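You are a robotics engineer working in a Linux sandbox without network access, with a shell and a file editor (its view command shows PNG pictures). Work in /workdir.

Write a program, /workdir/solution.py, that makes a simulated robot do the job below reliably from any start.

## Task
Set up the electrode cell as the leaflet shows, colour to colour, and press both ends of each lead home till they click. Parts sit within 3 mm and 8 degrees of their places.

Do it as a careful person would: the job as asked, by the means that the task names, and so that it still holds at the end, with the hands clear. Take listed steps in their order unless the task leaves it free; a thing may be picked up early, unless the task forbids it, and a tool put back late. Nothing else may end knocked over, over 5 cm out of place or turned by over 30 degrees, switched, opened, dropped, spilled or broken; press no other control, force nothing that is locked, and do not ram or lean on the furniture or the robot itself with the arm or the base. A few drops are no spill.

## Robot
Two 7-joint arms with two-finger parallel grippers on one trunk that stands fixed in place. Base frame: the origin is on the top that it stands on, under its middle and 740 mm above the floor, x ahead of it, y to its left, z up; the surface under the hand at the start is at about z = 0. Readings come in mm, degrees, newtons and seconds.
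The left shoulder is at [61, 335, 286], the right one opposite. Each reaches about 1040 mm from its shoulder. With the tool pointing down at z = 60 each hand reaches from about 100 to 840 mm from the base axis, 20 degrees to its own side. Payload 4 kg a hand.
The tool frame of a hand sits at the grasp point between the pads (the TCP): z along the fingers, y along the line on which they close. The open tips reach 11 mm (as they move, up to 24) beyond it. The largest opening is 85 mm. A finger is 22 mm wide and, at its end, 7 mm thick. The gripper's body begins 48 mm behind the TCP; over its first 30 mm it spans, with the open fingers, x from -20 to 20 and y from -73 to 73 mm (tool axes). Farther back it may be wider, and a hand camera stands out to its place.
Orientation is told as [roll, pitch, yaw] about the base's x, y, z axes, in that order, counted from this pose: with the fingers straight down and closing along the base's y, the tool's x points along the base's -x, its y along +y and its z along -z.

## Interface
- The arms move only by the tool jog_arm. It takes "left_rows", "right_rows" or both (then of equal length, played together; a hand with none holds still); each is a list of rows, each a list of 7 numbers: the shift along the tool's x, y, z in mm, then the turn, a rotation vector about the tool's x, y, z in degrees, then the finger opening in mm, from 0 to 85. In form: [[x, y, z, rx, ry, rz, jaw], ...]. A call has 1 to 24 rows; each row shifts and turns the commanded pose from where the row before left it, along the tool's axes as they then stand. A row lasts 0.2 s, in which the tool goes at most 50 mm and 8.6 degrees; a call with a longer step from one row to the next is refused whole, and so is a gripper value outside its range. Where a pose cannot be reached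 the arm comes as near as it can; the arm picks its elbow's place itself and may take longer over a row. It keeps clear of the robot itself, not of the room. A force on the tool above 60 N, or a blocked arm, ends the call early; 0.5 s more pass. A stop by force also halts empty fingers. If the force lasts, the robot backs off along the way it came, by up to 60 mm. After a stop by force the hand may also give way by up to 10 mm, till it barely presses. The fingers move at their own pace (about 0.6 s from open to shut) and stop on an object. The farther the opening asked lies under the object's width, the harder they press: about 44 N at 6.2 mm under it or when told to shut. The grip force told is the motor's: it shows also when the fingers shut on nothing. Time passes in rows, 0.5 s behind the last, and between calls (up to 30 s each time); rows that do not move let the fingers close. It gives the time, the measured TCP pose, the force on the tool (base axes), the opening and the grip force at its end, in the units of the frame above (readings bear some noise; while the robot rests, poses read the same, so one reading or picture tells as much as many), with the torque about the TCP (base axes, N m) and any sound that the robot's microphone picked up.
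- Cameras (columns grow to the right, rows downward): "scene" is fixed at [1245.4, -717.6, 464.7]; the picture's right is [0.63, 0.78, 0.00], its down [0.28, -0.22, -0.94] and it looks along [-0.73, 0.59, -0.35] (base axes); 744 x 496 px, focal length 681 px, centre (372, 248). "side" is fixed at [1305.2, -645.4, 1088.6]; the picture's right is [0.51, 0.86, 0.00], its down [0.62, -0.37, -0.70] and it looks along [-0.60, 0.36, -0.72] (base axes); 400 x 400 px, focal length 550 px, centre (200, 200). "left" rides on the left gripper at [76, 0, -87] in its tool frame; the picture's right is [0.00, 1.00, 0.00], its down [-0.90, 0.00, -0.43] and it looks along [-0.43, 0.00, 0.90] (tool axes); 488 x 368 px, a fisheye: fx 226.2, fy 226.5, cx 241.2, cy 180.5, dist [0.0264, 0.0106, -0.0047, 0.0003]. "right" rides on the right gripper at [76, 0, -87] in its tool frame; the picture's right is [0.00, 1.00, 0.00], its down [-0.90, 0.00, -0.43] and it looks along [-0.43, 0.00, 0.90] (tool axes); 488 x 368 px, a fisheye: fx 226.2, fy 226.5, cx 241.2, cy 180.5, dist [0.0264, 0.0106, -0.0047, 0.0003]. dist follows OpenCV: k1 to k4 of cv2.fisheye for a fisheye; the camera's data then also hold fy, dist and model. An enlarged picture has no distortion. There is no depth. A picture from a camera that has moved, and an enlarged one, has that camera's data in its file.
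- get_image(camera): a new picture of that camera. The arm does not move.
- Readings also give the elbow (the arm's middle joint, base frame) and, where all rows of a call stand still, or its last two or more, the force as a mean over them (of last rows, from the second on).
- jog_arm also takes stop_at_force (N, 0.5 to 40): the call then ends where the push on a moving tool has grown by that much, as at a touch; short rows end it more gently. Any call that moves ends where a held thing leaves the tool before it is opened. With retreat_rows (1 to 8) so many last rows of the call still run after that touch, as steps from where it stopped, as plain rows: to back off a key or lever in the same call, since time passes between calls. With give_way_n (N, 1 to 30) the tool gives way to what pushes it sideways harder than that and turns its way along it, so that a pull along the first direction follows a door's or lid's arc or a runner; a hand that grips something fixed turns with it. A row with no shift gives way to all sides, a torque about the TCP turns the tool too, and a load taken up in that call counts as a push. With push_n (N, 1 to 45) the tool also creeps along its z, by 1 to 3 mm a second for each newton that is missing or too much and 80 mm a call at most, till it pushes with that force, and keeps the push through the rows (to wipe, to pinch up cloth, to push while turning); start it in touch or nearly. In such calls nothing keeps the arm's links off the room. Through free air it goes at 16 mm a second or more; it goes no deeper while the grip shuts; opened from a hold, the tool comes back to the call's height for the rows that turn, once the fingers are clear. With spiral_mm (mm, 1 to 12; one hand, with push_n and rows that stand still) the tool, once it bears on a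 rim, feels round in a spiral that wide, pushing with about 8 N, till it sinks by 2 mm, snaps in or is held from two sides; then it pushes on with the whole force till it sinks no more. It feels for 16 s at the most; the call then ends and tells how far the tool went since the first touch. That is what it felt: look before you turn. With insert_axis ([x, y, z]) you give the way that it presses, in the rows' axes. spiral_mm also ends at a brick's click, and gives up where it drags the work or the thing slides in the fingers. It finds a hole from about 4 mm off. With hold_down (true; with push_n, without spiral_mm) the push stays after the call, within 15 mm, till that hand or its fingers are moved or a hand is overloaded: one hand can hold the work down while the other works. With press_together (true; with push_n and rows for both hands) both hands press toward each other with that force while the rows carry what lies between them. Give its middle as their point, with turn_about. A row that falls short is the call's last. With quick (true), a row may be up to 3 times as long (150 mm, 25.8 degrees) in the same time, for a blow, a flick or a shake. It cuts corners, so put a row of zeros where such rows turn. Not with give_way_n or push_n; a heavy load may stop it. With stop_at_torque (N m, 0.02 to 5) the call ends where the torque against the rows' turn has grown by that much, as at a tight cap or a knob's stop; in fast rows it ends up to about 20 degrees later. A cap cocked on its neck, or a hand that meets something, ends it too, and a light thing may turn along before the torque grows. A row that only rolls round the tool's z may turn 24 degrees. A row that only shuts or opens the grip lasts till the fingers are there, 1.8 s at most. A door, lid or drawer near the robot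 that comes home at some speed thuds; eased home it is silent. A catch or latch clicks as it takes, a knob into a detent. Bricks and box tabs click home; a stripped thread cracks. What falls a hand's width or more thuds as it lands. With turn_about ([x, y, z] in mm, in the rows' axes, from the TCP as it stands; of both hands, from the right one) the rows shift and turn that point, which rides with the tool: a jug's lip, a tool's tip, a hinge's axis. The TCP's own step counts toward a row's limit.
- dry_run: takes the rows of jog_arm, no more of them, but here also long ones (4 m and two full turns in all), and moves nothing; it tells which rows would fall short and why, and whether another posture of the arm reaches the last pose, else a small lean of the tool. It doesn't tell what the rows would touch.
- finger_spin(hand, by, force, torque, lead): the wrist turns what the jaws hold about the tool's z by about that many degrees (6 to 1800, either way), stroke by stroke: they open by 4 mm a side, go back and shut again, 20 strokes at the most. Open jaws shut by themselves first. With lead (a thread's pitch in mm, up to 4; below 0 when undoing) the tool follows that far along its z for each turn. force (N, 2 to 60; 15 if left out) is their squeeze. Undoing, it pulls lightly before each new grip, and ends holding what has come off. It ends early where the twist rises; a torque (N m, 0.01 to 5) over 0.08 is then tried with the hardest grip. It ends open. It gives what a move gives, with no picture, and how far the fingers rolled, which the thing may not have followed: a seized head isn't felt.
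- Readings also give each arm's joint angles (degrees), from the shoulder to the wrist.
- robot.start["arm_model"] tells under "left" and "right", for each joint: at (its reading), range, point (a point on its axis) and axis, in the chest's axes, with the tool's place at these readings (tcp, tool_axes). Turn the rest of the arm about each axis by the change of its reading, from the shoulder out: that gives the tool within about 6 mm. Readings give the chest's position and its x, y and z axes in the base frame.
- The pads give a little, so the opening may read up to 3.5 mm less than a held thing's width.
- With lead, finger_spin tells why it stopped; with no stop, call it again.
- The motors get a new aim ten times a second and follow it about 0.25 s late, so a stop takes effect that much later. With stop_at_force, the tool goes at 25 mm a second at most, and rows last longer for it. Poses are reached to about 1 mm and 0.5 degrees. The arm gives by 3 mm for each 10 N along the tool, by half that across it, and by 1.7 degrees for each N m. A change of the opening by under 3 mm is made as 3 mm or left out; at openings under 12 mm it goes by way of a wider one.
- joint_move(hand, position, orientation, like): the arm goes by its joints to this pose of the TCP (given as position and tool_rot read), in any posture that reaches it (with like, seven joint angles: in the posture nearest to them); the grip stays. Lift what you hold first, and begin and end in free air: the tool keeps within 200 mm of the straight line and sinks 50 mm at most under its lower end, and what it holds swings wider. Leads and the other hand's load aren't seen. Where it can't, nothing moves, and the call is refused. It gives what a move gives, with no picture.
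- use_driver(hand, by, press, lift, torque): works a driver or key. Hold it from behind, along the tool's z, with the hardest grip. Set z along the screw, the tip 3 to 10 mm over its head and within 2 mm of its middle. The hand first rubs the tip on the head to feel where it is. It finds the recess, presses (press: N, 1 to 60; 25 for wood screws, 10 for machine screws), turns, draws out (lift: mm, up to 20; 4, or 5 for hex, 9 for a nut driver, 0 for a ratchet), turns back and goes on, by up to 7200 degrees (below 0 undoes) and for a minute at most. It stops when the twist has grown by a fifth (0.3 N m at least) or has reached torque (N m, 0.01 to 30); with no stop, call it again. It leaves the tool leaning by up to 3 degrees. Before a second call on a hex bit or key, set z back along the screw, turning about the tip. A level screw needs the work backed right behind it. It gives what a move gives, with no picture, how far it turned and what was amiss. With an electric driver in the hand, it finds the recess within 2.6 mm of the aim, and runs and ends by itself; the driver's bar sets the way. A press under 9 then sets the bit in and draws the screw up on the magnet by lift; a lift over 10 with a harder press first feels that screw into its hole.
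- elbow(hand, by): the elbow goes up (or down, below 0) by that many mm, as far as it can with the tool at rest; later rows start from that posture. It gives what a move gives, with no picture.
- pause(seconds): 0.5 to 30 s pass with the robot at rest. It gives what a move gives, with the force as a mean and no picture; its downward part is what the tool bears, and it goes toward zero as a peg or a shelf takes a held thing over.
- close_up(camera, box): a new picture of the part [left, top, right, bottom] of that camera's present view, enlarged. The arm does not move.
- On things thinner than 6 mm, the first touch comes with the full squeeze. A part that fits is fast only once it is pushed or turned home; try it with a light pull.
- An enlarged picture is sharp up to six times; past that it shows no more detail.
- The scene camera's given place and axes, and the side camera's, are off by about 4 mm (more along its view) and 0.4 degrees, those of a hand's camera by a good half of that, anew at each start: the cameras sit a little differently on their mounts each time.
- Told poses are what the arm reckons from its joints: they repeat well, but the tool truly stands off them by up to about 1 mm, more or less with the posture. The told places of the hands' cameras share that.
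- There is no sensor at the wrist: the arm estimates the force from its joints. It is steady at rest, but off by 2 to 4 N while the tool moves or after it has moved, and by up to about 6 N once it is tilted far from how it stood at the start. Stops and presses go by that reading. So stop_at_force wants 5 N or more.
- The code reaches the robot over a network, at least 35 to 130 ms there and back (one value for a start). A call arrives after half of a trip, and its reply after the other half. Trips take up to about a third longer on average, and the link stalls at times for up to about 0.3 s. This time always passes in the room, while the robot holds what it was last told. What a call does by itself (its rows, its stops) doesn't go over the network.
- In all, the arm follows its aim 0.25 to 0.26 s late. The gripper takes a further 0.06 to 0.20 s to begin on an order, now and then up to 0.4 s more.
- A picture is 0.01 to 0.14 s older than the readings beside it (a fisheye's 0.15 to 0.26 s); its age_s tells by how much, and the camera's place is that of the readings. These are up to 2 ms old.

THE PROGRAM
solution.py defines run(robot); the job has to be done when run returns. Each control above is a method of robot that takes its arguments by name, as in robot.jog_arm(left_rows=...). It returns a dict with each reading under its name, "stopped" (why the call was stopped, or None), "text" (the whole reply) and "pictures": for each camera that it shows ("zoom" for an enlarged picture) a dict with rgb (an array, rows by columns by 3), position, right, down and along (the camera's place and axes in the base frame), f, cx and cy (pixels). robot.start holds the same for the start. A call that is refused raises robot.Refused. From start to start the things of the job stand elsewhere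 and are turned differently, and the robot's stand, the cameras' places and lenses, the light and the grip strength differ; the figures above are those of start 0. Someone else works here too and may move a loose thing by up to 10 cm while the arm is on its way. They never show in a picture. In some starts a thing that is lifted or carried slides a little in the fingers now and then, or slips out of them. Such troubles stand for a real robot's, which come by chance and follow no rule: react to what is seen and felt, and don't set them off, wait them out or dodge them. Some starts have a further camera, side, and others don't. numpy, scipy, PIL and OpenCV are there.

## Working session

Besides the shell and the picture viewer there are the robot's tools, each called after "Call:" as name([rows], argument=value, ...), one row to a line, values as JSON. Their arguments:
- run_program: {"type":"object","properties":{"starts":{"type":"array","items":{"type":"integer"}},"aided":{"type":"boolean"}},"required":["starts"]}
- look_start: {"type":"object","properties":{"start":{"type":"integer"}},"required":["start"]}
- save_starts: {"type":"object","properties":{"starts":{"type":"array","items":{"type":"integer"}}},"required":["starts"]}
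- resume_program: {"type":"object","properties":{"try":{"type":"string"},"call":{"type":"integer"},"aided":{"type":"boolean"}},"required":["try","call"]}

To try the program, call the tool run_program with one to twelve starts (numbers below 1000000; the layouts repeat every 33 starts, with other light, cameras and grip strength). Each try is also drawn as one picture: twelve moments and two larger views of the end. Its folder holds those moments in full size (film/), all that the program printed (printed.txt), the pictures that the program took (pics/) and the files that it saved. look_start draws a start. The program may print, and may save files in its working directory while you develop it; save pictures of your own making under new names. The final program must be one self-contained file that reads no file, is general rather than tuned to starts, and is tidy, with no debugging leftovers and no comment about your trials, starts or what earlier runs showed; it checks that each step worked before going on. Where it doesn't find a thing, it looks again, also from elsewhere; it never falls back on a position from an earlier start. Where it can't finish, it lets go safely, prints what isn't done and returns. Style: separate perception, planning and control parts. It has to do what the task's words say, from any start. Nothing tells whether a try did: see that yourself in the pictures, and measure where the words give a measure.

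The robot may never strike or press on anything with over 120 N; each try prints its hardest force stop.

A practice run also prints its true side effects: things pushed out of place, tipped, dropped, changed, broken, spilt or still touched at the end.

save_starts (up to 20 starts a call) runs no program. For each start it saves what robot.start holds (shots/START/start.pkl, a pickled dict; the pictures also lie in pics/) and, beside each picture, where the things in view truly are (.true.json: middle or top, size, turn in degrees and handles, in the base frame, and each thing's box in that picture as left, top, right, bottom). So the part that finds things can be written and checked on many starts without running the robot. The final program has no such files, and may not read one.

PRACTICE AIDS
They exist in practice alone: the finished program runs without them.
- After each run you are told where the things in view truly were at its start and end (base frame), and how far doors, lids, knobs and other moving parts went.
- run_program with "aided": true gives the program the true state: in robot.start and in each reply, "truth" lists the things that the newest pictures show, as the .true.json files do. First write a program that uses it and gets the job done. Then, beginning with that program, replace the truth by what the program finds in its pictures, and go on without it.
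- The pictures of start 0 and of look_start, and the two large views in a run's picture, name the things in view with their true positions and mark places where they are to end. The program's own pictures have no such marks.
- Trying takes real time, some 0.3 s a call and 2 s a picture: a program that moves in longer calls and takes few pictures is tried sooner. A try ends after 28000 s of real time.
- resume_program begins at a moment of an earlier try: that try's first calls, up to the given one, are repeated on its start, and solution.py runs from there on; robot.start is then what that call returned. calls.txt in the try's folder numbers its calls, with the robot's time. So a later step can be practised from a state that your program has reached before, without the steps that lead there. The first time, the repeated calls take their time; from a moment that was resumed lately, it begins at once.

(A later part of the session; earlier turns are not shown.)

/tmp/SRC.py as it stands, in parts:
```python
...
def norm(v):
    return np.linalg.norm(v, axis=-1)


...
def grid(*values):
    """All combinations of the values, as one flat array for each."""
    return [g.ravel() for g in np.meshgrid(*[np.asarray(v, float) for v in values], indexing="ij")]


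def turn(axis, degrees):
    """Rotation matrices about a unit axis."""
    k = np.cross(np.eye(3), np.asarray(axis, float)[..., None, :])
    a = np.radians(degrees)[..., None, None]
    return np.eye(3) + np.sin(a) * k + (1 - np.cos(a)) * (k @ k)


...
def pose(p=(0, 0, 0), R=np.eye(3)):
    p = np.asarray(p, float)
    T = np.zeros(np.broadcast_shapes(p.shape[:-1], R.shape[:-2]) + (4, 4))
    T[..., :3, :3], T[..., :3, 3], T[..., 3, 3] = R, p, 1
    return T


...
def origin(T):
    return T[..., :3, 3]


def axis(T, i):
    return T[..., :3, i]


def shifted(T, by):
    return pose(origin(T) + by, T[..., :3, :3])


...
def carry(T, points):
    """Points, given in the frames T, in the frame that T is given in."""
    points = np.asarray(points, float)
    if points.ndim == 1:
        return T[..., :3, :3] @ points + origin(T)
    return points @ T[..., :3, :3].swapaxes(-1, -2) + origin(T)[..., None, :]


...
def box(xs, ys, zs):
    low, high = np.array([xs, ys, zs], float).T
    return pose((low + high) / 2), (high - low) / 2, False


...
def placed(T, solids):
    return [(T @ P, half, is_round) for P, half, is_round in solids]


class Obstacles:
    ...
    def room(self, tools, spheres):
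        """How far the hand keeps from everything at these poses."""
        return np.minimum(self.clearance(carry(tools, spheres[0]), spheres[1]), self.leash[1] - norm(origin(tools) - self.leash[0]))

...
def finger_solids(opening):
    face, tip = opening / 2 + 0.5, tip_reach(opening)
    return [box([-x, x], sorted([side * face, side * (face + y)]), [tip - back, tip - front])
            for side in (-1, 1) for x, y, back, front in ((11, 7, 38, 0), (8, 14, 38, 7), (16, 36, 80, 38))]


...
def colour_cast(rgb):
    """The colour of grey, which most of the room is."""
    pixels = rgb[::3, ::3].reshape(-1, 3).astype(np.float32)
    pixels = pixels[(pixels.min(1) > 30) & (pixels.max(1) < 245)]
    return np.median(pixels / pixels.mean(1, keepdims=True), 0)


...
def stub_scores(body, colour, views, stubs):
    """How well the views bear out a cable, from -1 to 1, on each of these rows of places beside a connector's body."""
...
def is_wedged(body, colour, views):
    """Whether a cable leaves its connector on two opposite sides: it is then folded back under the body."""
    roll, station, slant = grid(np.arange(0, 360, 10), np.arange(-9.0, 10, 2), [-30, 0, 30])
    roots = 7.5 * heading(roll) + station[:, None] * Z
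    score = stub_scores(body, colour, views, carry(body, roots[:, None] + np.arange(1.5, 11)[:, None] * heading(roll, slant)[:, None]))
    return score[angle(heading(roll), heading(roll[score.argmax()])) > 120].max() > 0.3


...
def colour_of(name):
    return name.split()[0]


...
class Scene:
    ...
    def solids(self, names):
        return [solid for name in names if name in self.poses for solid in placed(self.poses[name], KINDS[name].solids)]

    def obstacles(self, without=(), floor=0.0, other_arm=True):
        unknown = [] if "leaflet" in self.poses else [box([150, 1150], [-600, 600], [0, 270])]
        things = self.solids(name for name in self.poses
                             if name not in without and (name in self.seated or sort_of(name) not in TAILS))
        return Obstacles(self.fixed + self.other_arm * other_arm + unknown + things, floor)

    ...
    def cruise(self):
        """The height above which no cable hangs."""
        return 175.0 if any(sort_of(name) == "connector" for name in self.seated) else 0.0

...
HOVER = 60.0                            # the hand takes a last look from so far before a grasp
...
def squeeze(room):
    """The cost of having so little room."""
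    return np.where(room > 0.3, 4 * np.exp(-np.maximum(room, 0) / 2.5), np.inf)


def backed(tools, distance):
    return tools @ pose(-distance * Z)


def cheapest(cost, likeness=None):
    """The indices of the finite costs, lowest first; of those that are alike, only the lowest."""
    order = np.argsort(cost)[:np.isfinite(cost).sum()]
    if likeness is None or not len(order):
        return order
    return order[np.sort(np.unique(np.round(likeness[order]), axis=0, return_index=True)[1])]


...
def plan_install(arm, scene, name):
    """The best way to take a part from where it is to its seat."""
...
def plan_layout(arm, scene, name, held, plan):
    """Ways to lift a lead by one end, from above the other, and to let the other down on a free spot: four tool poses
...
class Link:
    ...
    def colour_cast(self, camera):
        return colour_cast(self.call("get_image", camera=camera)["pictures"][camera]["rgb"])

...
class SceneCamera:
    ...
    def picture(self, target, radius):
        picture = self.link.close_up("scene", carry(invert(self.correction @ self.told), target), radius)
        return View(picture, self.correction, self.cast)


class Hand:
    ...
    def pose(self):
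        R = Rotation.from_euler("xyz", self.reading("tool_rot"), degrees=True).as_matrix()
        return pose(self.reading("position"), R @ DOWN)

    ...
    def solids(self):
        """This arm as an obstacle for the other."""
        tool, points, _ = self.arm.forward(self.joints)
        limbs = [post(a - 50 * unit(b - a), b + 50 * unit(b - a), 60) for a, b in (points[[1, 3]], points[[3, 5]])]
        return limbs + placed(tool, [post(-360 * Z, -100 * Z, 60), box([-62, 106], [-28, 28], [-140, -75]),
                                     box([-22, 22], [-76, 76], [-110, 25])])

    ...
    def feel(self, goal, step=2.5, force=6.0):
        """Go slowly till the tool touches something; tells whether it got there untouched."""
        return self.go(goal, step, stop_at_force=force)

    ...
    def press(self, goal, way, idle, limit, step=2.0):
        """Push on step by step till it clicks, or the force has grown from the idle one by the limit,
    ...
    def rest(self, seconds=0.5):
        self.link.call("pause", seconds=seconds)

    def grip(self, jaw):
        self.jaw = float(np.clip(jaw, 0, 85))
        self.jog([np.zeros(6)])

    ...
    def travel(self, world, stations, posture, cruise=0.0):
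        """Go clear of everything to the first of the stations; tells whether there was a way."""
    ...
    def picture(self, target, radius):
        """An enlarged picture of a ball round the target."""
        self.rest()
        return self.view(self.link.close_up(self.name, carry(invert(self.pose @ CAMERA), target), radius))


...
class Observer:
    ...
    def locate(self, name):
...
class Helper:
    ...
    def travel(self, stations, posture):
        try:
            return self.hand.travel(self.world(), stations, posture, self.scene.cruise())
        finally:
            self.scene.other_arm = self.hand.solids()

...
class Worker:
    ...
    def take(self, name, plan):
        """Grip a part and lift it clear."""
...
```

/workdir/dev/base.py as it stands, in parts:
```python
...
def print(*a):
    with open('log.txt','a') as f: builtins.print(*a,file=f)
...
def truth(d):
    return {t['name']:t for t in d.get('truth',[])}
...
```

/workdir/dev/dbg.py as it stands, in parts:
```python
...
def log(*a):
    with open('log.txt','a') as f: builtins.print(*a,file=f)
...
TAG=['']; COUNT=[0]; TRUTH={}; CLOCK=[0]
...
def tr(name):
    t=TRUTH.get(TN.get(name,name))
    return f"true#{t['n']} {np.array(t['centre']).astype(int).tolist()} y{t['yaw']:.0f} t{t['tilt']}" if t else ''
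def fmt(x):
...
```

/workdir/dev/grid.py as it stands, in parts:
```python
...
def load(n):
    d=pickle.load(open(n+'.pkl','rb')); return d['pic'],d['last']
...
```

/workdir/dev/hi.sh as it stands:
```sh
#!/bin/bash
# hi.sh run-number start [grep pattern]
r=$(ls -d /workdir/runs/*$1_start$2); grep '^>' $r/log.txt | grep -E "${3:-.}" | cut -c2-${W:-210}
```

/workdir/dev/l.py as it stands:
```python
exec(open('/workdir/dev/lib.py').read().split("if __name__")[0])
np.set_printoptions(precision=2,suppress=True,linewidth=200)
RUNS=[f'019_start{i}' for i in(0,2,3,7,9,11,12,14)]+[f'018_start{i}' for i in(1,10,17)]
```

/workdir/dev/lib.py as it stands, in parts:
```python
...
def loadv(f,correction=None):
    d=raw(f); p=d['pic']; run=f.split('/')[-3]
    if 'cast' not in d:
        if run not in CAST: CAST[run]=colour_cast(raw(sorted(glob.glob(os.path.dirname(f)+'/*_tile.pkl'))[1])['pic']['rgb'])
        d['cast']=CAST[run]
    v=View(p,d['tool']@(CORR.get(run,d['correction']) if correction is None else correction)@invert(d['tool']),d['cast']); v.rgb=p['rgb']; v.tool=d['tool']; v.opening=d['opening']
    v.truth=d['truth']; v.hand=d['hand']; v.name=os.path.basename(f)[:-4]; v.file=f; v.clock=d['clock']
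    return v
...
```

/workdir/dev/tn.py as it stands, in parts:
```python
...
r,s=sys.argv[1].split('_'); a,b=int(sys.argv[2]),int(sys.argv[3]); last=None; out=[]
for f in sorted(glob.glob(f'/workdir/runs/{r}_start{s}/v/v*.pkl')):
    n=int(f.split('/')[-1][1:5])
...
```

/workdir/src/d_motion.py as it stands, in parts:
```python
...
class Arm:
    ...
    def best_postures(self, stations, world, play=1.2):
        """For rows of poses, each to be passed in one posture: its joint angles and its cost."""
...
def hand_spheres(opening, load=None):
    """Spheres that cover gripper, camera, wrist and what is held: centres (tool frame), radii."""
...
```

```bash
cd /workdir; W=190 dev/hi.sh 048 59 | awk -F'#' '{split($2,a," "); if (a[1]>=280 && a[1]<=470) print}' | grep -v "share\|ends\|park" | head -50; ls runs/048_start59/v | awk '{n=substr($1,2,4)+0; if(n>=360&&n<=420) printf "%s ",$1}'
```

```text
#287 inspect_end green connector = True [ 684.5 -294.4    9.5]z[-0.57, -0.82, 0.09]y-35.1 d[ 2.8 -0.8  2.1] true#287 [687, -295, 8] y-34 t96 
#296 inspect_end red connector = True [ 435.8 -365.8    7.3]z[-0.65, -0.75, -0.1]y-40.3 d[ 2.4 -1.6 -0.2] true#296 [439, -368, 7] y-40 t90 
 #306 inspect_end blue plug = False [ 794.3 -113.     5.7]z[-0.88, 0.47, -0.02]y-39.1  true#306 [786, -110, 6] y72 t90 
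 #321 survey  = [4] 
 #330 inspect_end blue plug = True [ 788.4 -110.4    5.6]z[0.96, -0.27, -0.01]y74.0  true#330 [786, -110, 6] y72 t90 
 #330 plan_fetch blue plug = Plan(6.0 tilt 120 G[ 5.3 22.  -8.1] to [ 699.6 -333.1    6. ]z[0.96, -0.27, 0.0]y74.1) 
   #334 refine blue plug = True [ 788.5 -110.4    5.6]z[0.96, -0.29, -0.01]y72.8 d[ 0.1 -0.   0. ] true#334 [786, -110, 6] y72 t90 
  #339 take blue plug  
  #343 lay_out blue plug  
   #352 let_go blue plug  [ 700.  -333.3   22. ]z[0.96, -0.28, 0.01]y74.1  true#352 [700, -326, 6] y-144 t90 
  #352 put_down blue plug  
 #352 fetch blue plug  
#352 shake_out blue plug  cpu8
#361 inspect_end blue connector = True [ 366.3 -328.2    6.7]z[-0.99, 0.12, -0.03]y-96.2 d[26.7  4.7 -0.8] true#361 [366, -332, 6] y-98 t90 
#370 inspect_end green connector = True [ 684.  -293.3    8.5]z[-0.58, -0.81, -0.04]y-35.4 d[-0.5  1.  -1. ] true#370 [687, -295, 8] y-34 t95 
#379 inspect_end red connector = True [ 435.8 -365.6    7.3]z[-0.64, -0.77, 0.05]y-40.4 d[ 0.1  0.2 -0. ] true#379 [439, -368, 7] y-40 t90 
 #389 inspect_end blue connector = True [ 366.2 -328.1    6.6]z[-0.98, 0.16, -0.08]y-96.9 d[-0.1  0.2 -0. ] true#389 [366, -332, 6] y-98 t90 
 #389 plan_install blue connector = Plan(9.6 tilt -90 G[-13.2  18.7  -0.5] to [ 470.4 -105.   146.3]z[0.01, -0.0, 1.0]y146.5) 
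 #389 plan_fetch blue connector = Plan(8.7 tilt -120 G[ -8.7  18.6 -10.4] to [ 399.7 -258.     7.5]z[0.36, -0.93, 0.0]y21.0) 
  #393 refine blue connector = True [ 366.4 -328.6    6.6]z[-0.99, 0.13, -0.08]y-95.6 d[ 0.2 -0.5 -0. ] true#393 [366, -332, 6] y-98 t90 
 #398 take blue connector  
 #405 lay_out blue connector  
  #418 sight blue connector = [ 1.   0.8 22.9]z[-1.0, 0.01, -0.06]y91.7 
 #454 insert blue connector TROUBLE the blue connector doesn't go in true#454 [468, -105, 172] y147 t6
  #464 sight blue connector = [ 0.9  0.2 22.2]z[-1.0, 0.01, -0.08]y92.5 
v0361_inspect_end-blue-connector.pkl v0364_inspect_end-green-connector.pkl v0367_inspect_end-green-connector.pkl v0370_inspect_end-green-connector.pkl v0373_inspect_end-red-connector.pkl v0376_inspect_end-red-connector.pkl v0379_inspect_end-red-connector.pkl v0382_inspect_end-blue-connector.pkl v0385_inspect_end-blue-connector.pkl v0389_inspect_end-blue-connector.pkl v0393_refine-blue-connector.pkl v0408_sight-blue-connector.pkl v0409_farsight-blue-connector.pkl v0412_sight-blue-connector.pkl v0415_sight-blue-connector.pkl v0418_sight-blue-connector.pkl 
```

```bash
cd /workdir; cat dev/cr.py; cat src/g_observer.py
```

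```text
# cr.py cols run_start:colour-end:n1,n2,...  : crops round the true place of an end, in the dumps at or just before these calls
exec(open('/workdir/dev/l.py').read())
ims=[];names=[];R=float(os.environ.get('R',36))
for a in sys.argv[2:]:
    run,name,ns=a.split(':'); name=name.replace('-',' '); name+=' connector' if ' ' not in name else ''
    F=sorted(glob.glob(f'/workdir/runs/{run.replace("_","_start")}/v/v0*.pkl')+glob.glob(f'/workdir/runs/{run.replace("_","_start")}/v/v1*.pkl'))
    for n in ns.split(','):
        f=[f for f in F if int(os.path.basename(f)[1:5])<=int(n)][-1]; v=loadv(f); t=raw(f)['truth'][name]
        p=np.array(t['centre'],float); x,y=v.project(p); k=v.focal[0]/norm(p-v.eye)*R
        M=np.array([[k/110,0,x-k],[0,k/110,y-k]]); ims.append(cv2.warpAffine(v.rgb,M,(220,220),flags=cv2.WARP_INVERSE_MAP|cv2.INTER_CUBIC)); names.append(f"{run[4:]} {os.path.basename(f)[1:5]} t{t['tilt']}")
tile(ims,int(sys.argv[1]),1,names=names)


FINE = (3.0, 2.2, 1.6, 1.2, 1.0)        # how far from an outline its edge is sought, in each round of a close fit
IN_PADS = (1.5, 0.5, 0.7, 0.4, 2, 1)    # how far a part may be from where it was gripped


class Sighting:
    """Pictures of a held end of a lead and its seat, each moved so that it shows the seat where that is believed to be."""

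    def __init__(self, scene, name, part, fingers):
        sort, host = sort_of(name), SEATS[name][0]
        self.host_model = [RINGS[colour_of(name)]] if sort == "plug" else KINDS[host].model
        self.host_pose, self.target = scene.poses[host], carry(scene.seat(name), (HANDLING[sort].mouth + 14) * Z)
        self.marks = carry(part, KINDS[name].model[0][0]), carry(self.host_pose, self.host_model[0][0])
        self.screen, self.body = fingers + scene.solids(scene.seated - {host}), placed(part, KINDS[name].solids)
        self.views = []

    def add(self, view):
        """Use a view if it shows both; tells how far it was moved."""
        view.screen = self.screen + self.body
        found, share = fit(self.host_model, [view], self.host_pose, (3, 3, 3, 0.01, 0.01, 0.01), (7.0, 5.0, 4.0, *FINE), count=80)
        view.screen = self.screen
        if share < 0.4 or view.shows(self.marks[0]).mean() < 0.3:
            return np.zeros(3)
        view.move(origin(self.host_pose - found))
        self.views.append(view)
        return origin(self.host_pose - found)

    def likeness(self, ways):
        """How nearly the least like of the views runs along each of these ways."""
        return np.min([abs(ways @ unit(view.eye - self.target)) for view in self.views] or [np.zeros(len(ways))], 0)

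    def is_crossed(self):
        return bool(self.views) and self.likeness(unit([view.eye - self.target for view in self.views])).min() < 0.8

    def dislike(self, ways):
        """How little a further view from each of these ways would add."""
        eyes = self.target + 270 * ways[:, None]
        return 6 * self.likeness(ways) ** 2 + 8 * sum(Obstacles(self.screen).hides(m + 0 * eyes, eyes).mean(1) for m in self.marks)


class Observer:
    """Takes a hand's camera where it is needed, and keeps the scene up to date."""

    TILES = ((520, 140), (180, 140), (860, 140), (700, -110))       # ahead, and toward the open side

    def __init__(self, hand, scene):
        self.hand, self.scene, self.scene_camera = hand, scene, SceneCamera(hand.link)
        self.end_views = []

    def stand_over(self, target, distance, steepness, **wishes):
        hand, world = self.hand, self.scene.obstacles()
        for scale in (1.0, 1.35, 1.8):
            for tool, posture in plan_view(hand.arm, world, hand.joints, target, distance * scale, steepness, **wishes):
                if hand.travel(world, [tool], posture, self.scene.cruise()):
                    return
        raise Trouble("there is no place to look from")

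    def look(self, target, radius, distance=200.0, steepness=(75, 90, 60, 45), **wishes):
        self.stand_over(target, distance, steepness, **wishes)
        return self.hand.picture(target, radius)

    def survey(self, steepness=(90, 75, 60)):
        """Pictures of the whole table."""
        views = []
        for x, y in self.TILES:
            target = np.array([x, y * self.scene.open_side, 0.0])
            with suppress(Trouble):
                self.stand_over(target, 520, steepness, spare=340)
                if not self.scene.poses and not views:
                    self.hand.cast = self.hand.link.colour_cast(self.hand.name)
                views.append(self.hand.picture(target, 290))
        return views

    def calibrate(self):
        """Learn the camera's true place by rolling the hand over the ring."""
        hand, world, series = self.hand, self.scene.obstacles(), []
        ring = self.scene.poses["potentiostat"] @ pose(RING + 11 * Z)
        hand.grip(30)
        for height in (250, 95):
            tools = pose(origin(ring) + height * Z, DOWN @ turn(Z, np.arange(0, 360, 15)))
            postures, cost = hand.arm.best_postures(tools[:, None], world)
            cost += 3 * abs(postures[:, 6])
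            for i in cheapest(cost)[:3]:
                if hand.travel(world, [tools[i]], postures[i]):
                    series.append([sighting for roll in (-110, 0, 110) for sighting in self.spot_ring(ring, tools[i] @ spin(Z, roll))])
                    break
        if max(map(len, series), default=0) < 2:
            raise Trouble("the ring doesn't show from above")
        hand.correction = calibrate(series, ring[2, 3])

    def spot_ring(self, ring, tool):
        """The hand's pose and the place at which its camera sees the top of the ring from there, if it does."""
        model = [(corners - RING - 11 * Z, look) for corners, look in KINDS["potentiostat"].model[:2]]
        self.hand.go(tool)
        views, spread, steps = [self.hand.picture(origin(ring), 55)], (5, 5, 5, 0.3, 0.3, 0.01), np.arange(-14, 15, 7)
        T, share = fit(model, views, best_fit(model, views, ring @ pose(block(steps, steps, [0])), spread, 7)[0], spread, FINE)
        return [(self.hand.pose, origin(T))] if share > 0.45 else []

    def align_scene_camera(self):
        """Move the scene camera so that it sees the potentiostat where the hand's camera does."""
        camera, T = self.scene_camera, self.scene.poses["potentiostat"]
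        view = camera.picture(carry(T, [70, -30, 60]), 110)
        guesses = T @ pose(block([-8, 0, 8], [0], [-8, 0, 8]))
        found, share = best_fit(FRONT, [view], guesses, (6, 6, 6, 0.01, 0.01, 0.01), 10)
        if share > 0.25:
            camera.correction = pose(origin(T - found)) @ camera.correction

    def sketch(self, names, views, area=TABLE):
        """Note roughly where these things are."""
        for name in names:
            self.scene.poses.pop(name, None)
        for name in names:
            for T in self.candidates(name, views, area)[:1]:
                self.scene.note(name, T)

    def candidates(self, name, views, area=TABLE):
        """Where the views may show a thing, best first, but not where another is known to be."""
        rivals = [middle(other, T) for other, T in self.scene.poses.items()
                  if other != name and name != "holder"
                  and (other in self.scene.seated or "electrode" in other or other in ("potentiostat", "lid"))]
        found = [T for T, share in self.scene.search(name, views, area)
                 if share > 0.6 * KINDS[name].enough and all(norm(middle(name, T) - rival) > 14 for rival in rivals)]
        plugs = [self.scene.poses[other] for other in PLUGS if other in self.scene.poses and name in CONNECTORS]
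        return sorted(found, key=lambda T: any(gap(T, other)[0] < 18 for other in plugs))     # a plug passes for a connector

    def inspect(self, name, T, sides=1):
        """Look closely where a thing may be, from so many sides if it doesn't show. If it is there,
        measure its pose from two sides and note it."""
        kind, seen = self.scene.kinds[name], []
        distance, spare = max(200.0, 2.6 * kind.size), min(kind.size + 5, 60)
        for _ in range(sides + 1):
            target = middle(name, T)
            views = [self.look(target, kind.size + 25, distance, avoid=seen, spare=spare)]
            found, share = max([fit(kind.model, views, T, self.freedom(name, T), (5.0, 4.0, *FINE)),
                                *self.scene.search(name, views, around(target, kind.size + 30), 3)], key=lambda one: one[1])
            if share > 0.8 * kind.enough:
                T = found
                if norm(middle(name, T) - target) < 20:
                    break
            else:
                seen.append(views[0].eye - target)
                if len(seen) == sides:
                    return False
        views.append(self.look(middle(name, T), kind.size + 20, distance, (65, 80, 50), avoid=[views[0].eye - target], spare=spare))
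        T = fit(kind.model, views, T, self.freedom(name, T), (5.0, 4.0, *FINE))[0]
        share = np.mean([fit(kind.model, [view], T, (1, 1, 0.3, 0.2, 0.2, 0.5), FINE[1:])[1] for view in views])
        if share > kind.enough:
            self.scene.note(name, T)
        return share > kind.enough

    def look_round(self, place, count):
        """Wide views of a place from so many sides, as far as the hand gets there."""
        views, bulky = [], self.scene.solids(["potentiostat", "holder", "leaflet", "glass", "lid"])
        for steepness in ((75, 90, 60, 45), (60, 75, 45), (60, 75, 45))[-count:]:
            with suppress(Trouble):
                views.append(self.look(place, 110, 250, steepness, avoid=[view.eye - place for view in views], spare=30))
                views[-1].screen = bulky + placed(self.hand.pose, [FINGERS])
        return views

    def inspect_end(self, name, place):
        """Look round a place and note the cables there; and the end of a lead, if it is there."""
        scene = self.scene
        for _ in range(2):
            self.end_views = self.look_round(place, 3)
            if len(self.end_views) < 2:
                return False
            scene.cables = {colour: coloured_places(colour, self.end_views) for colour in LEADS}
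            if name not in scene.find_ends(colour_of(name), self.end_views):
                return False
            place, aimed_at = origin(scene.poses[name]), place
            if norm(place - aimed_at) < 45:
                break
        return True

    def inspect_cord(self, name):
        """Follow the cable from the end that was inspected last."""
        farther_on = self.scene.cord(name, self.end_views).places[20]
        return self.scene.cord(name, self.end_views + self.look_round(farther_on, 2))

    @staticmethod
    def freedom(name, T):
        """How far a rough pose may be off: what stands keeps its height and stays upright."""
        return (3, 3, 3, 8, 8, 8) if abs(T[2, 2]) < 0.99 else (3, 3, 0.7, 0.2, 0.2, 4)

    def clues(self, name):
        """Where a thing may be, and from how many sides to look there: where it was last seen, then
        round there, then all over the table."""
        scene = self.scene
        if name in scene.poses:
            last = scene.poses[name]
            yield last, 1
            scene.lose(name, origin(last))
        if name in scene.hints:
            place = scene.hints.pop(name)
            nearby = self.look(place, 190, 380, (90, 75, 60), spare=150)
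            yield from zip(self.candidates(name, [nearby], around(place, 220)), (2, 1, 1))
            if sort_of(name) in TAILS:
                yield pose(place), 1
        for steepness in ((90, 75, 60), (60, 75, 45)):
            yield from zip(self.candidates(name, self.survey(steepness)), (3, 2, 1, 1))

    def locate(self, name):
        tried = []
        for T, sides in self.clues(name):
            with suppress(Trouble):
                if sort_of(name) not in TAILS:
                    if self.inspect(name, T, sides):
                        return
                elif sum(norm(origin(T) - place) < 30 for place in tried) < (1 if sides < 3 else 2):
                    tried.append(origin(T))
                    if self.inspect_end(name, origin(T)):
                        return
        raise Trouble(f"the {name} isn't found")

    def refine(self, name, target=None, radius=None):
        """Correct a thing's pose by a picture from where the hand is; tells whether it shows there."""
        kind, T = self.scene.kinds[name], self.scene.poses[name]
        view = self.hand.picture(middle(name, T) if target is None else target, radius or kind.size + 10)
        spread = (1.5, 1.5, 0.3, 0.3, 0.3, 2)
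        T, share = fit(kind.model, [view], T, spread, FINE)
        if share > 0.6 * kind.enough:
            self.scene.note(name, T)
        return share > 0.6 * kind.enough

    def find_sockets(self):
        """Correct the potentiostat's pose by a look at its front."""
        T, seen = self.scene.poses["potentiostat"], []
        target = carry(T, [SOCKETS["red"], -60, 48])
        for _ in range(3):
            view = self.look(target, 95, 250, (45, 60), avoid=seen, spare=60,
                             dislike=lambda ways: (angle(ways, Z - 1.5 * axis(T, 1)) / 25) ** 2)
            guesses = T @ pose(block([0], [-5, 5, 15], [0]))
            found, share = best_fit(FRONT, [view], guesses, (5, 5, 0.3, 0.05, 0.05, 3), 8)
            if share > 0.35:
                return self.scene.note("potentiostat", found)
            seen.append(view.eye - target)
        self.locate("potentiostat")

    def look_into_glass(self):
        """Note where the glass in the ring is, and the magnet in it; tells which of them are there."""
        scene, seat = self.scene, self.scene.seat("glass")
        view = self.look(origin(seat), 48, 200, (90, 80), spare=80)
        glass, share = fit(GLASS_FLOOR, [view], seat, (1, 1, 1, 0.1, 0.1, 0.01), FINE)
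        if share < 0.3 or gap(glass, seat)[0] > 4:
            return []
        scene.note("glass", pose(origin(glass) * [1, 1, 0] + seat[2, 3] * Z, seat[:3, :3]))
        places = scene.seat("magnet") @ pose(block([-10, 0, 10], [-10, 0, 10], [0]))
        flat, on_rim = (rest.attitude for rest in KINDS["magnet"].rests)
        on_rim = (places[:, None] @ spin(Z, np.arange(0, 180, 45)) @ on_rim).reshape(-1, 4, 4)
        magnet, share = max((best_fit(MAGNET_IN_GLASS, [view], guesses, (5, 5, 0.1, 0.01, 0.01, 20), 7)
                             for guesses in (places @ flat, on_rim)), key=lambda found: found[1])
        if share < 0.42:
            return ["glass"]
        scene.note("magnet", magnet)
        return ["glass", "magnet"]

    def side_views(self, target):
        """A picture of a place on the cell from the side, moved so that it shows the lid where that is; none if it doesn't show."""
        view, lid = self.scene_camera.picture(target - 30 * Z, 65), self.scene.poses["lid"]
        found, share = fit(KINDS["lid"].model, [view], lid, (3, 3, 3, 0.01, 0.01, 0.01), (5.0, 4.0, *FINE))
        view.move(origin(lid - found))
        return [view] if share > 0.25 else []

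    def check(self, name):
        """Look, from several sides if need be, whether a part is in its seat, and note its pose if so."""
        if name in ("glass", "magnet"):
            return name in self.look_into_glass()
        kind, seat, sort, seen = KINDS[name], self.scene.seat(name), sort_of(name), []
        if sort == "connector" and name in self.scene.poses and is_upright(self.scene.poses[name]):
            seat = pose(origin(seat), frame(axis(seat, 2), axis(self.scene.poses[name], 0)))
        target, model = middle(name, seat), kind.model[:2] if sort == "plug" else kind.model
        spread, leeway = ((3, 3, 2, 3, 3, 0.01), 8) if sort == "connector" else ((1.5, 1.5, 1.5, 2, 2, 2), 3.5)
        guesses = seat @ pose(block([0], [0], {"plug": [0, 4, 8], "connector": [0, 6, 12, 18]}.get(sort, [0])))     # an end may stand proud
        for _ in range(3):
            view = self.look(target, kind.size + 15, 200, (60, 75, 45), avoid=seen, spare=min(kind.size, 40))
            views = [view, *self.side_views(target)] if sort == "connector" else [view]
            T, share = max((fit(model, views, guess, spread, (5.0, 4.0, *FINE), seat[:3, :3]) for guess in guesses),
                           key=lambda found: found[1])
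            if share > 0.75 * kind.enough and gap(T, guesses)[0].min() < leeway and gap(T, seat)[1] < 8:
                self.scene.note(name, T)
                return True
            seen.append(view.eye - target)
        return False

    def in_hand(self, name, held):
        """How a part lies in the tool frame, as it is seen between the fingers."""
        kind, tool = KINDS[name], self.hand.pose
        view = self.hand.picture(middle(name, tool @ held), kind.size + 15)
        if sort_of(name) == "electrode":
            self.refine("lid", origin(self.scene.seat(name)) - 14 * Z, 45)
        return invert(tool) @ fit(kind.model, [view], tool @ held, IN_PADS, FINE, tool[:3, :3])[0]

    def sight(self, name, held, helper):
        """How the end of a lead lies in the tool frame, going by where pictures from several sides show it against
        its seat. The cable may have swung it in the fingers."""
        hand, model, tool, seen = self.hand, KINDS[name].model, self.hand.pose, []
        part = tool @ held
        sighting = Sighting(self.scene, name, part, placed(tool, finger_solids(hand.opening)))
        own_view, views = hand.picture(sighting.target, 45), sighting.views
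        moved = sighting.add(own_view)
        sighting.add(self.scene_camera.picture(sighting.target, 45))
        while name in CONNECTORS and not sighting.is_crossed() and len(seen) < 3:
            view = helper.look(sighting.target, avoid=seen, dislike=sighting.dislike)
            if view is None:
                break
            seen.append(view.eye - sighting.target)
            sighting.add(view)
        if not sighting.is_crossed() and own_view not in views:
            views.append(own_view)
        if not sighting.is_crossed():
            return invert(tool) @ fit(model, views, shifted(part, moved), IN_PADS, FINE, tool[:3, :3])[0]
        near, share = fit(model, views, part, (2.5, 2, 2.5, 1, 6, 1), (4.0, *FINE), tool[:3, :3])
        x, z, swing = grid([-4, 4], [-4, 4], [-36, -18, 0, 18, 36])
        pads = tool @ pose((tip_reach(hand.opening) - 5) * Z)
        guesses = pads @ pose(np.c_[x, 0 * x, z], turn(Y, swing)) @ invert(pads) @ part
        swung, swung_share = best_fit(model, views, guesses, (3, 2, 3, 1, 10, 1), 4, tool[:3, :3])
        return invert(tool) @ (swung if swung_share > 1.4 * share + 0.08 else near)
```

```bash
cd /workdir; R=32 python3 dev/cr.py 4 048_59:blue:382,385,389,393,408,409,412,418
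```

```text
(no output)
```

View /tmp/v.png

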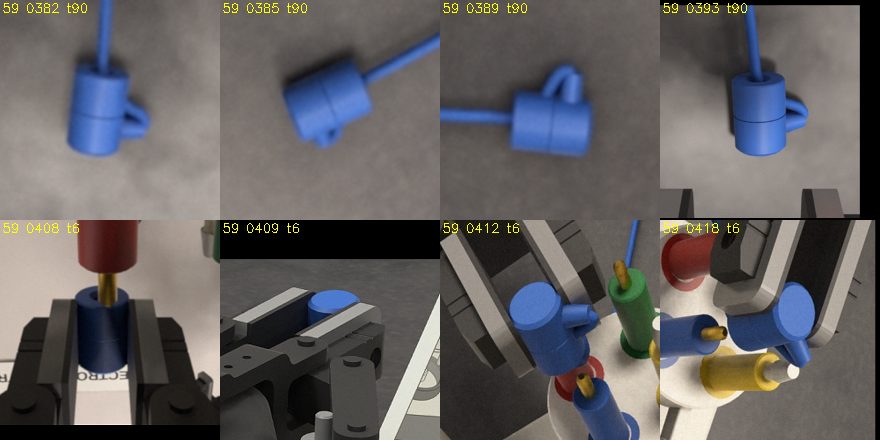

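```bash
cd /workdir; cat > dev/x16.py <<'E'
def plan_pinch(arm, world, T, gape):
    bearing, tilt, flip = grid(np.arange(0, 360, 15), [90, 70], [0, 180])
    tools = T @ pose(-34 * Z, turn(Z, bearing) @ turn(Y, tilt) @ turn(Z, flip)) @ pose(-8 * Z)
    postures, cost = arm.best_postures(np.stack([backed(tools, HOVER), tools], 1), world)
    cost += squeeze(np.min([world.room(backed(tools, d), hand_spheres(gape)) for d in (0, HOVER)], 0))
    return [(tools[i], postures[i]) for i in cheapest(cost)[:6]]
def shots(job,T,tag):
    H=job.helper.hand; TAG[0]=tag; H.picture(origin(T),45)
def go(job):
    S=job.scene; H=job.hand; W=job.worker; n='blue connector'; O=job.helper.hand
    O.cast=H.link.colour_cast(O.name)
    job.observer.locate(n)
    plan=plan_install(H.arm,S,n); W.take(n,plan)
    for stops,po in plan_layout(H.arm,S,n,W.held,plan):
        if H.travel(S.obstacles(),stops,po,S.cruise()): break
    for tool in stops[1:3]: H.go(tool,14)
    T=H.pose@W.held; log('> at',fmt(T))
    world=S.obstacles(other_arm=False); world.solids+=H.solids()[:4]+placed(H.pose,finger_solids(H.opening))+placed(H.pose,[box([-22,22],[-76,76],[-110,-30])])
    O.grip(40)
    ways=plan_pinch(O.arm,world,T,40); log('> ways',len(ways))
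    for tool,po in ways:
        if job.helper.travel([backed(tool,HOVER),tool],po): break
    shots(job,T,'before')
    O.feel(tool,5); 
    for limit in (8,14,20,27):
        O.grip(0); log('> grip',O.opening,H.opening)
        way=-axis(T,2); O.rest(); idle=O.force
        firm=O.press(shifted(tool,16*way),way,idle,limit,1.2)
        log('> pulled',limit,firm,origin(O.pose-tool)@way,H.force,tr(n))
        O.grip(40); O.go(tool); shots(job,T,f'after{limit}')
        if not firm: break
    O.go(backed(tool,HOVER)); shots(job,T,'end')
E
python3 dev/res.py 048_59 389 dev/x16.py; python3 -c "import solution"; grep -n "def finger_solids" -A8 src/*.py
```

```text
src/a_geometry.py:190:def finger_solids(opening):
src/a_geometry.py-191-    face, tip = opening / 2 + 0.5, tip_reach(opening)
src/a_geometry.py-192-    return [box([-x, x], sorted([side * face, side * (face + y)]), [tip - back, tip - front])
src/a_geometry.py-193-            for side in (-1, 1) for x, y, back, front in ((11, 7, 38, 0), (8, 14, 38, 7), (16, 36, 80, 38))]
src/a_geometry.py-194-
src/a_geometry.py-195-
src/a_geometry.py-196-# The hand camera in the tool frame; its axes are the picture's right, its down and the view.
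src/a_geometry.py-197-CAMERA = pose([76, 0, -87], frame([-0.431, 0, 0.902], Y))
```

Call:
resume_program(try="048_start59", call=389, aided=true)

```text
start 59: the program ran to its end; ended at 690 s after 75 calls; force stops 0; side effects: blue clip on the floor; blue plug on the floor; picture: runs/051_start59/film.png
truly, at the start (base frame, mm): glass cell middle [616.0, -272.0, 30.0], turned 6.0 degrees; stirring magnet middle [264.0, -309.0, 6.0], turned 48.0 degrees; cell lid middle [311.0, -221.0, 11.0], turned 173.0 degrees; green electrode middle [228.0, -55.0, 51.0], turned 34.0 degrees; red electrode middle [161.0, -100.0, 51.0], turned 34.0 degrees; blue electrode middle [261.0, -33.0, 51.0], turned 34.0 degrees; yellow gas tube middle [195.0, -78.0, 52.0], turned 34.0 degrees; green connector middle [687.0, -295.0, 8.0], turned -34.0 degrees; green plug middle [844.0, -205.0, 6.0], turned -101.0 degrees; red connector middle [439.0, -368.0, 7.0], turned -40.0 degrees; red plug middle [713.0, -269.0, 6.0], turned 85.0 degrees; blue connector middle [487.0, -266.0, 6.0], turned -121.0 degrees; blue plug middle [786.0, -110.0, 6.0], turned 72.0 degrees; leaflet middle [555.0, 194.0, 133.0], turned -17.0 degrees; red lead middle [613.0, -322.0, 2.0]; potentiostat middle [530.0, -118.0, 56.0], turned 0.0 degrees
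truly, at the end (base frame, mm): glass cell middle [456.0, -118.0, 65.0], turned 16.0 degrees; stirring magnet middle [456.0, -118.0, 45.0], turned 29.0 degrees; cell lid middle [456.0, -106.0, 98.0], turned 2.0 degrees; green electrode middle [443.0, -132.0, 106.0], turned 39.0 degrees; red electrode middle [470.0, -132.0, 106.0], turned 49.0 degrees; blue electrode middle [469.0, -105.0, 106.0], turned 0.0 degrees; yellow gas tube middle [442.0, -105.0, 107.0], turned -59.0 degrees; green connector middle [686.0, -296.0, 8.0], turned -31.0 degrees; green plug middle [844.0, -206.0, 6.0], turned -101.0 degrees; red connector middle [439.0, -368.0, 7.0], turned -41.0 degrees; red plug middle [713.0, -269.0, 6.0], turned 85.0 degrees; blue connector middle [285.0, -791.0, -733.0], turned 121.0 degrees; blue plug middle [526.0, -778.0, -734.0], turned 143.0 degrees
```

```bash
cd /workdir; cut -c1-210 runs/051_start59/log.txt | tail -62
```

```text
  #403 t612.1 jog_a r1 [390.9, -402.0, 154.5] [27, -7, -4] F [-1.9, 0.7, 2.4] o 22.1  
  #404 t617.5 jog_a r24 [362.7, -322.6, 95.0] [5, 2, 153] F [-1.8, -1.3, 0.7] o 22.1  
  #405 t618.8 jog_a r3 [359.4, -312.8, 88.4] [10, 0, 172] F [-1.8, -2.1, 0.0] o 22.1  
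>      share 0.69
> #407 refine blue connector = True [ 366.8 -328.3    7.7]z[-0.99, 0.13, 0.0]y-97.6 d[ 0.5  0.3 -0. ] true#407 [366, -332, 6] y-98 t90 
  #408 t621.5 jog_a r5 [358.9, -316.1, 64.1] [10, 0, 172] F [-3.4, -0.8, 2.8] o 22.1 {'stop_at_force': 6.0} 
  #409 t622.9 jog_a r4 [358.5, -320.0, 49.1] [10, 0, 173] F [-2.2, -2.3, 0.4] o 22.1 {'stop_at_force': 6.0} 
  #410 t625.0 jog_a r8 [357.6, -323.6, 30.1] [10, 0, 172] F [-1.7, -0.9, 0.5] o 22.1 {'stop_at_force': 6.0} 
  #411 t626.4 jog_a r1 [357.6, -323.5, 30.0] [10, 0, 172] F [-1.8, -1.0, 0.5] o 14.9  
  #412 t628.4 jog_a r7 [358.2, -323.8, 64.9] [10, 0, 172] F [-1.5, -1.2, 1.3] o 14.9 {'stop_at_force': 12} 
>#412 take blue connector  
  #413 t630.2 jog_a r5 [358.1, -323.6, 159.3] [10, 0, 172] F [-1.8, -0.4, 0.8] o 14.9  
  #414 t631.8 joint r0 [406.7, -270.3, 116.8] [1, -11, 150] F [-3.1, -1.7, 1.6] o 14.9  
  #415 t633.7 joint r0 [512.7, -207.8, 116.2] [-12, -39, 120] F [-2.9, 0.8, 2.4] o 14.9  
  #416 t635.9 joint r0 [703.0, -381.6, 289.2] [121, -89, -60] F [-1.7, 2.2, 2.1] o 14.9  
  #417 t640.9 jog_a r22 [702.2, -380.7, 588.1] [105, -90, -44] F [-1.7, -0.9, 0.2] o 14.9  
  #418 t646.4 jog_a r24 [370.1, -380.3, 588.1] [114, -89, -54] F [-1.6, 1.5, 2.5] o 14.9  
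  #419 t647.4 jog_a r2 [342.2, -381.0, 588.9] [114, -89, -53] F [0.4, 1.4, 2.3] o 14.9  
> at [ 353.2 -361.3  579.1]z[0.01, -0.01, 1.0]y115.8
  #420 t648.5 jog_a l1 [300.2, 269.4, 500.2] [0, 0, 60] F [0.3, 0.0, 0.9] o 40.3  
> ways 6
  #421 t653.1 jog_a l17 [340.4, -294.4, 545.7] [46, 89, 147] F [-1.3, -0.3, -2.6] o 40.8  
  #424 t657.5 jog_a l13 [350.7, -352.5, 545.7] [46, 89, 146] F [-0.1, -0.4, -2.6] o 40.3 {'stop_at_force': 6.0} 
  #425 t658.6 jog_a l1 [350.7, -352.5, 545.7] [46, 89, 146] F [-0.1, -0.4, -2.7] o 0.7  
> grip 0.7 14.9
  #427 t660.4 jog_a l1 [351.0, -352.5, 544.6] [46, 89, 147] F [0.0, -0.3, -1.7] o 0.7  
  #428 t661.2 jog_a l1 [350.8, -352.8, 543.7] [47, 89, 147] F [-0.1, -0.4, -1.3] o 0.7  
  #429 t662.0 jog_a l1 [350.6, -352.7, 542.3] [47, 89, 147] F [-0.5, -0.6, -0.3] o 0.7  
  #430 t662.7 jog_a l1 [350.7, -352.8, 542.3] [52, 90, 152] F [-0.5, -0.7, 0.2] o 0.7  
  #431 t663.5 jog_a l1 [350.7, -352.9, 540.7] [51, 89, 151] F [-0.5, -0.4, 0.3] o 0.7  
  #432 t664.2 jog_a l1 [350.7, -352.6, 538.6] [54, 89, 155] F [-0.1, -0.2, -1.4] o 0.7  
  #433 t665.0 jog_a l1 [350.4, -352.4, 538.4] [54, 90, 155] F [-0.5, 0.3, 0.1] o 0.7  
  #434 t665.8 jog_a l1 [350.9, -353.0, 537.2] [52, 90, 153] F [-1.3, 1.7, 9.4] o 0.7  
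>     press [-0.7  0.7  0. ] 16.6:0 15.4:1 14.5:1 13.1:2 13.1:3 11.5:3 9.4:1 9.2:3 8.0:12
> pulled 8 True 7.992960539541774 [-0.8  1.7  1.2] true#434 [352, -358, 580] y122 t1
  #435 t667.5 jog_a l1 [351.3, -353.2, 537.5] [21, 89, 121] F [0.4, -0.5, -2.4] o 40.1  
  #436 t668.2 jog_a l1 [351.4, -352.9, 546.8] [19, 89, 120] F [-0.3, -1.6, -2.2] o 40.1  
  #439 t670.6 jog_a l1 [351.0, -353.2, 546.4] [20, 89, 120] F [-0.4, -1.8, -2.3] o 0.7  
> grip 0.7 14.9
  #441 t672.4 jog_a l1 [350.8, -353.1, 546.0] [19, 89, 120] F [-0.5, -1.6, -1.8] o 0.7  
  #442 t673.2 jog_a l1 [350.7, -353.0, 545.0] [20, 89, 121] F [-0.5, -1.4, -0.6] o 0.7  
  #443 t673.9 jog_a l1 [350.5, -353.0, 544.5] [22, 89, 122] F [-0.4, -1.3, 0.5] o 0.7  
  #444 t674.7 jog_a l1 [350.3, -353.1, 543.2] [23, 89, 124] F [-0.7, -1.6, 0.7] o 0.7  
  #445 t675.5 jog_a l1 [349.9, -353.0, 541.9] [23, 89, 123] F [-0.6, -1.6, 1.1] o 0.7  
  #446 t676.2 jog_a l1 [350.4, -353.3, 541.3] [23, 89, 124] F [-0.6, -1.3, 2.8] o 0.7  
  #447 t677.0 jog_a l1 [350.2, -353.2, 540.6] [22, 89, 123] F [-0.7, -1.4, 1.4] o 0.7  
  #448 t677.8 jog_a l1 [349.7, -353.0, 540.3] [20, 89, 120] F [-0.4, -1.3, 2.8] o 0.7  
  #449 t678.5 jog_a l1 [349.9, -352.6, 539.6] [18, 89, 118] F [-0.4, -1.3, 2.9] o 0.7  
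  #450 t679.3 jog_a l1 [349.4, -353.2, 538.6] [16, 89, 116] F [-0.4, -0.7, 4.0] o 0.7  
  #451 t680.0 jog_a l1 [350.0, -353.3, 537.9] [14, 89, 114] F [0.3, -1.0, 3.1] o 0.7  
  #452 t680.8 jog_a l1 [350.1, -353.1, 537.0] [16, 89, 116] F [-0.4, -1.4, 3.5] o 1.2  
  #453 t681.6 jog_a l1 [350.0, -353.0, 535.7] [18, 89, 119] F [-0.4, -1.3, 3.8] o 0.7  
  #454 t682.4 jog_a l1 [349.9, -353.2, 534.8] [22, 89, 122] F [-0.1, -1.6, 4.3] o 0.7  
  #455 t683.1 jog_a l1 [349.6, -352.9, 533.8] [25, 89, 125] F [-0.4, -2.1, 4.6] o 0.7  
  #456 t683.9 jog_a l1 [349.1, -353.1, 534.0] [26, 89, 127] F [-0.2, -1.7, 5.4] o 0.7  
  #457 t684.8 jog_a l1 [350.8, -352.6, 525.9] [19, 89, 120] F [0.1, -0.2, -2.1] o 0.7  ['heard: thud', 'stopped in row 1 (right hand): the held thing left the tool; the commanded pose is now the measured one']
>     press [-0.4  0.   0. ] 10.4:5 9.4:6 8.7:5 7.8:6 6.5:6 5.6:7 4.6:7 4.8:8 -3.3:0!
> pulled 14 False 19.29601397860529 [0.  1.5 1.2] true#457 [355, -380, 545] y98 t5
  #458 t686.0 jog_a l1 [350.7, -352.6, 525.8] [19, 89, 120] F [0.1, -0.3, -2.1] o 39.6  ['heard: thud, thud']
  #459 t686.8 jog_a l1 [350.9, -353.0, 545.4] [16, 89, 116] F [-0.7, 0.0, -2.8] o 39.6  ['heard: thud, thud']
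  #462 t688.9 jog_a l2 [339.4, -294.1, 545.7] [19, 89, 120] F [-0.5, -1.6, -1.8] o 39.6  
> end cpu 6 clock 690.0
```

```bash
cd /workdir; ls runs/051_start59/v; RAW=1 python3 dev/ov.py 3 0.8 051_59:0423,0438,0461
```

```text
plan402.pk
start.pk
v0395_inspect_end-blue-connector.pkl
v0398_inspect_end-blue-connector.pkl
v0402_inspect_end-blue-connector.pkl
v0407_refine-blue-connector.pkl
v0423_before.pkl
v0438_after8.pkl
v0461_after14.pkl
v0464_end.pkl
```

View /tmp/v.png

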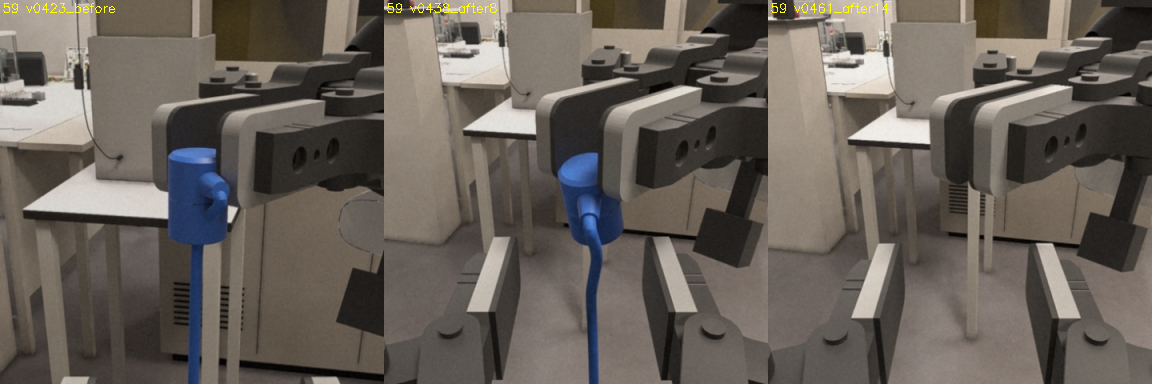

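```bash
cd /workdir; grep -l is_wedged dev/*.py; cat dev/lib.py | head -30; cat $(grep -l is_wedged dev/t*.py | tail -1)
```

```text
import pickle,glob,sys,time,os
def src(*names):
    return ''.join(open(f).read() for f in sorted(glob.glob('/workdir/src/*.py')) if not names or os.path.basename(f)[0] in names)
open('/tmp/SRC.py','w').write(src()); exec(compile(src(),'/tmp/SRC.py','exec'))
from PIL import Image
CAST={}; CORR={}
def raw(f):
    d=pickle.load(open(f,'rb')); p=d['pic']; p['rgb']=np.ascontiguousarray(cv2.imdecode(p['png'],1)[...,::-1]); return d
def loadv(f,correction=None):
    d=raw(f); p=d['pic']; run=f.split('/')[-3]
    if 'cast' not in d:
        if run not in CAST: CAST[run]=colour_cast(raw(sorted(glob.glob(os.path.dirname(f)+'/*_tile.pkl'))[1])['pic']['rgb'])
        d['cast']=CAST[run]
    v=View(p,d['tool']@(CORR.get(run,d['correction']) if correction is None else correction)@invert(d['tool']),d['cast']); v.rgb=p['rgb']; v.tool=d['tool']; v.opening=d['opening']
    v.truth=d['truth']; v.hand=d['hand']; v.name=os.path.basename(f)[:-4]; v.file=f; v.clock=d['clock']
    return v
def views(run,tag='',correction=None): return [loadv(f,correction) for f in sorted(glob.glob(f'/workdir/runs/{run}/v/v*_{tag}*.pkl'))]
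def tile(ims,cols,scale=1,out='/tmp/v.png',names=None):
    ims=[(np.clip(i,0,1)*255).astype(np.uint8) if i.dtype!=np.uint8 else i for i in ims]
    ims=[np.dstack([i]*3) if i.ndim==2 else i for i in ims]
    ims=[cv2.resize(i,None,fx=scale,fy=scale,interpolation=cv2.INTER_AREA if scale<1 else cv2.INTER_CUBIC) if scale!=1 else i.copy() for i in ims]
    H=max(i.shape[0] for i in ims);W=max(i.shape[1] for i in ims); rows=(len(ims)+cols-1)//cols
    s=np.zeros((H*rows,W*cols,3),np.uint8)
    for k,i in enumerate(ims):
        if names: cv2.putText(i,str(names[k]),(2,12),0,.42,(255,255,0))
        s[k//cols*H:k//cols*H+i.shape[0],k%cols*W:k%cols*W+i.shape[1]]=i
    Image.fromarray(s).save(out)
def dots(im,v,P,col=(0,255,255),r=1):
    for u in v.project(np.asarray(P,float).reshape(-1,3)):
        if np.all(np.abs(u)<5000): cv2.circle(im,tuple((u*16).astype(int).tolist()),r*12,col,-1,cv2.LINE_AA,4)
```

```bash
cd /workdir; cat > dev/t38.py <<'E'
exec(open('/workdir/dev/l.py').read())
from multiprocessing import Pool
def one(D):
    out=[]; F=sorted(glob.glob(D+'/v/v*.pkl'))
    for i in range(2,len(F)-1):
        tags=[os.path.basename(f)[6:] for f in F[i-2:i+2]]
        if not('inspect_end' in tags[0] and 'connector' in tags[0] and tags[0]==tags[1]==tags[2]!=tags[3]): continue
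        name=tags[0][12:-4].replace('-',' '); P=pickle.load(open(F[i+1],'rb'))['poses'].get(name)
        if P is None: continue
        V=[loadv(f) for f in F[i-2:i+1]]; t=V[-1].truth.get(name)
        if t is None or norm(origin(P)-t['centre'])>9: continue
        s=stub_scores(P,colour_of(name),V,carry(P,np.array([-1,1])[:,None,None]*np.arange(13.,22)[:,None]*Z))
        out.append((D.split('/')[-1],os.path.basename(F[i])[1:5],name,s.round(2).tolist(),is_wedged(P,colour_of(name),V)))
    return out
R=[x for r in Pool(2).map(one,sorted(glob.glob('/workdir/runs/04[2-8]_start*'))) for x in r]
print(len(R))
for x in sorted(R,key=lambda x:-max(x[3]))[:30]: print(*x)
E
time python3 dev/t38.py
```

```text
300
042_start39 1154 blue connector [0.8899999856948853, 0.3100000023841858] True
042_start10 0881 green connector [-0.3700000047683716, 0.8399999737739563] True
042_start10 0988 green connector [0.8100000023841858, -0.019999999552965164] True
042_start39 1220 blue connector [0.8100000023841858, -0.9300000071525574] True
048_start59 0361 blue connector [0.8100000023841858, -0.699999988079071] False
042_start10 0934 green connector [0.7900000214576721, -0.8100000023841858] True
042_start39 1092 blue connector [0.7799999713897705, 0.3400000035762787] True
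042_start10 1267 red connector [0.699999988079071, -0.5099999904632568] False
042_start10 0756 green connector [0.38999998569488525, 0.6700000166893005] True
048_start59 0389 blue connector [0.6499999761581421, -0.9200000166893005] False
047_start38 0358 green connector [0.6399999856948853, -0.8500000238418579] False
042_start10 1368 red connector [0.5899999737739563, -0.38999998569488525] False
042_start42 0336 red connector [0.47999998927116394, -0.9200000166893005] False
042_start10 1288 red connector [0.4399999976158142, -0.5299999713897705] False
042_start16 0386 green connector [-0.3199999928474426, 0.4099999964237213] False
048_start56 0481 green connector [0.3799999952316284, -0.9300000071525574] False
042_start10 1392 red connector [0.3700000047683716, -0.20999999344348907] False
042_start10 1323 red connector [0.25999999046325684, -0.36000001430511475] False
048_start56 0771 green connector [0.2199999988079071, -0.18000000715255737] False
048_start56 0509 green connector [0.20999999344348907, -0.1899999976158142] False
048_start49 1373 red connector [0.1899999976158142, -0.8799999952316284] False
048_start56 0744 green connector [0.1899999976158142, -0.15000000596046448] False
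048_start56 0690 green connector [0.18000000715255737, -0.15000000596046448] False
048_start84 0320 blue connector [0.18000000715255737, -0.8899999856948853] False
048_start58 0424 red connector [0.1599999964237213, -0.7400000095367432] False
048_start58 0449 red connector [0.1599999964237213, -0.699999988079071] False
048_start61 0760 blue connector [0.14000000059604645, -0.30000001192092896] False
048_start61 0348 blue connector [0.12999999523162842, -0.33000001311302185] False
048_start58 0274 red connector [0.07999999821186066, -0.8500000238418579] False
048_start58 0530 red connector [0.07999999821186066, -0.9200000166893005] False
real	0m16.398s
user	0m25.038s
sys	0m0.968s
```

```bash
cd /workdir; R=32 python3 dev/cr.py 6 042_39:blue:1154,1220 042_10:green:881,988,756 042_10:red:1267,1368 047_38:green:358,355 042_42:red:336,333 042_16:green:386,383 048_56:green:481,478,509,771 048_49:red:1373
```

```text
(no output)
```

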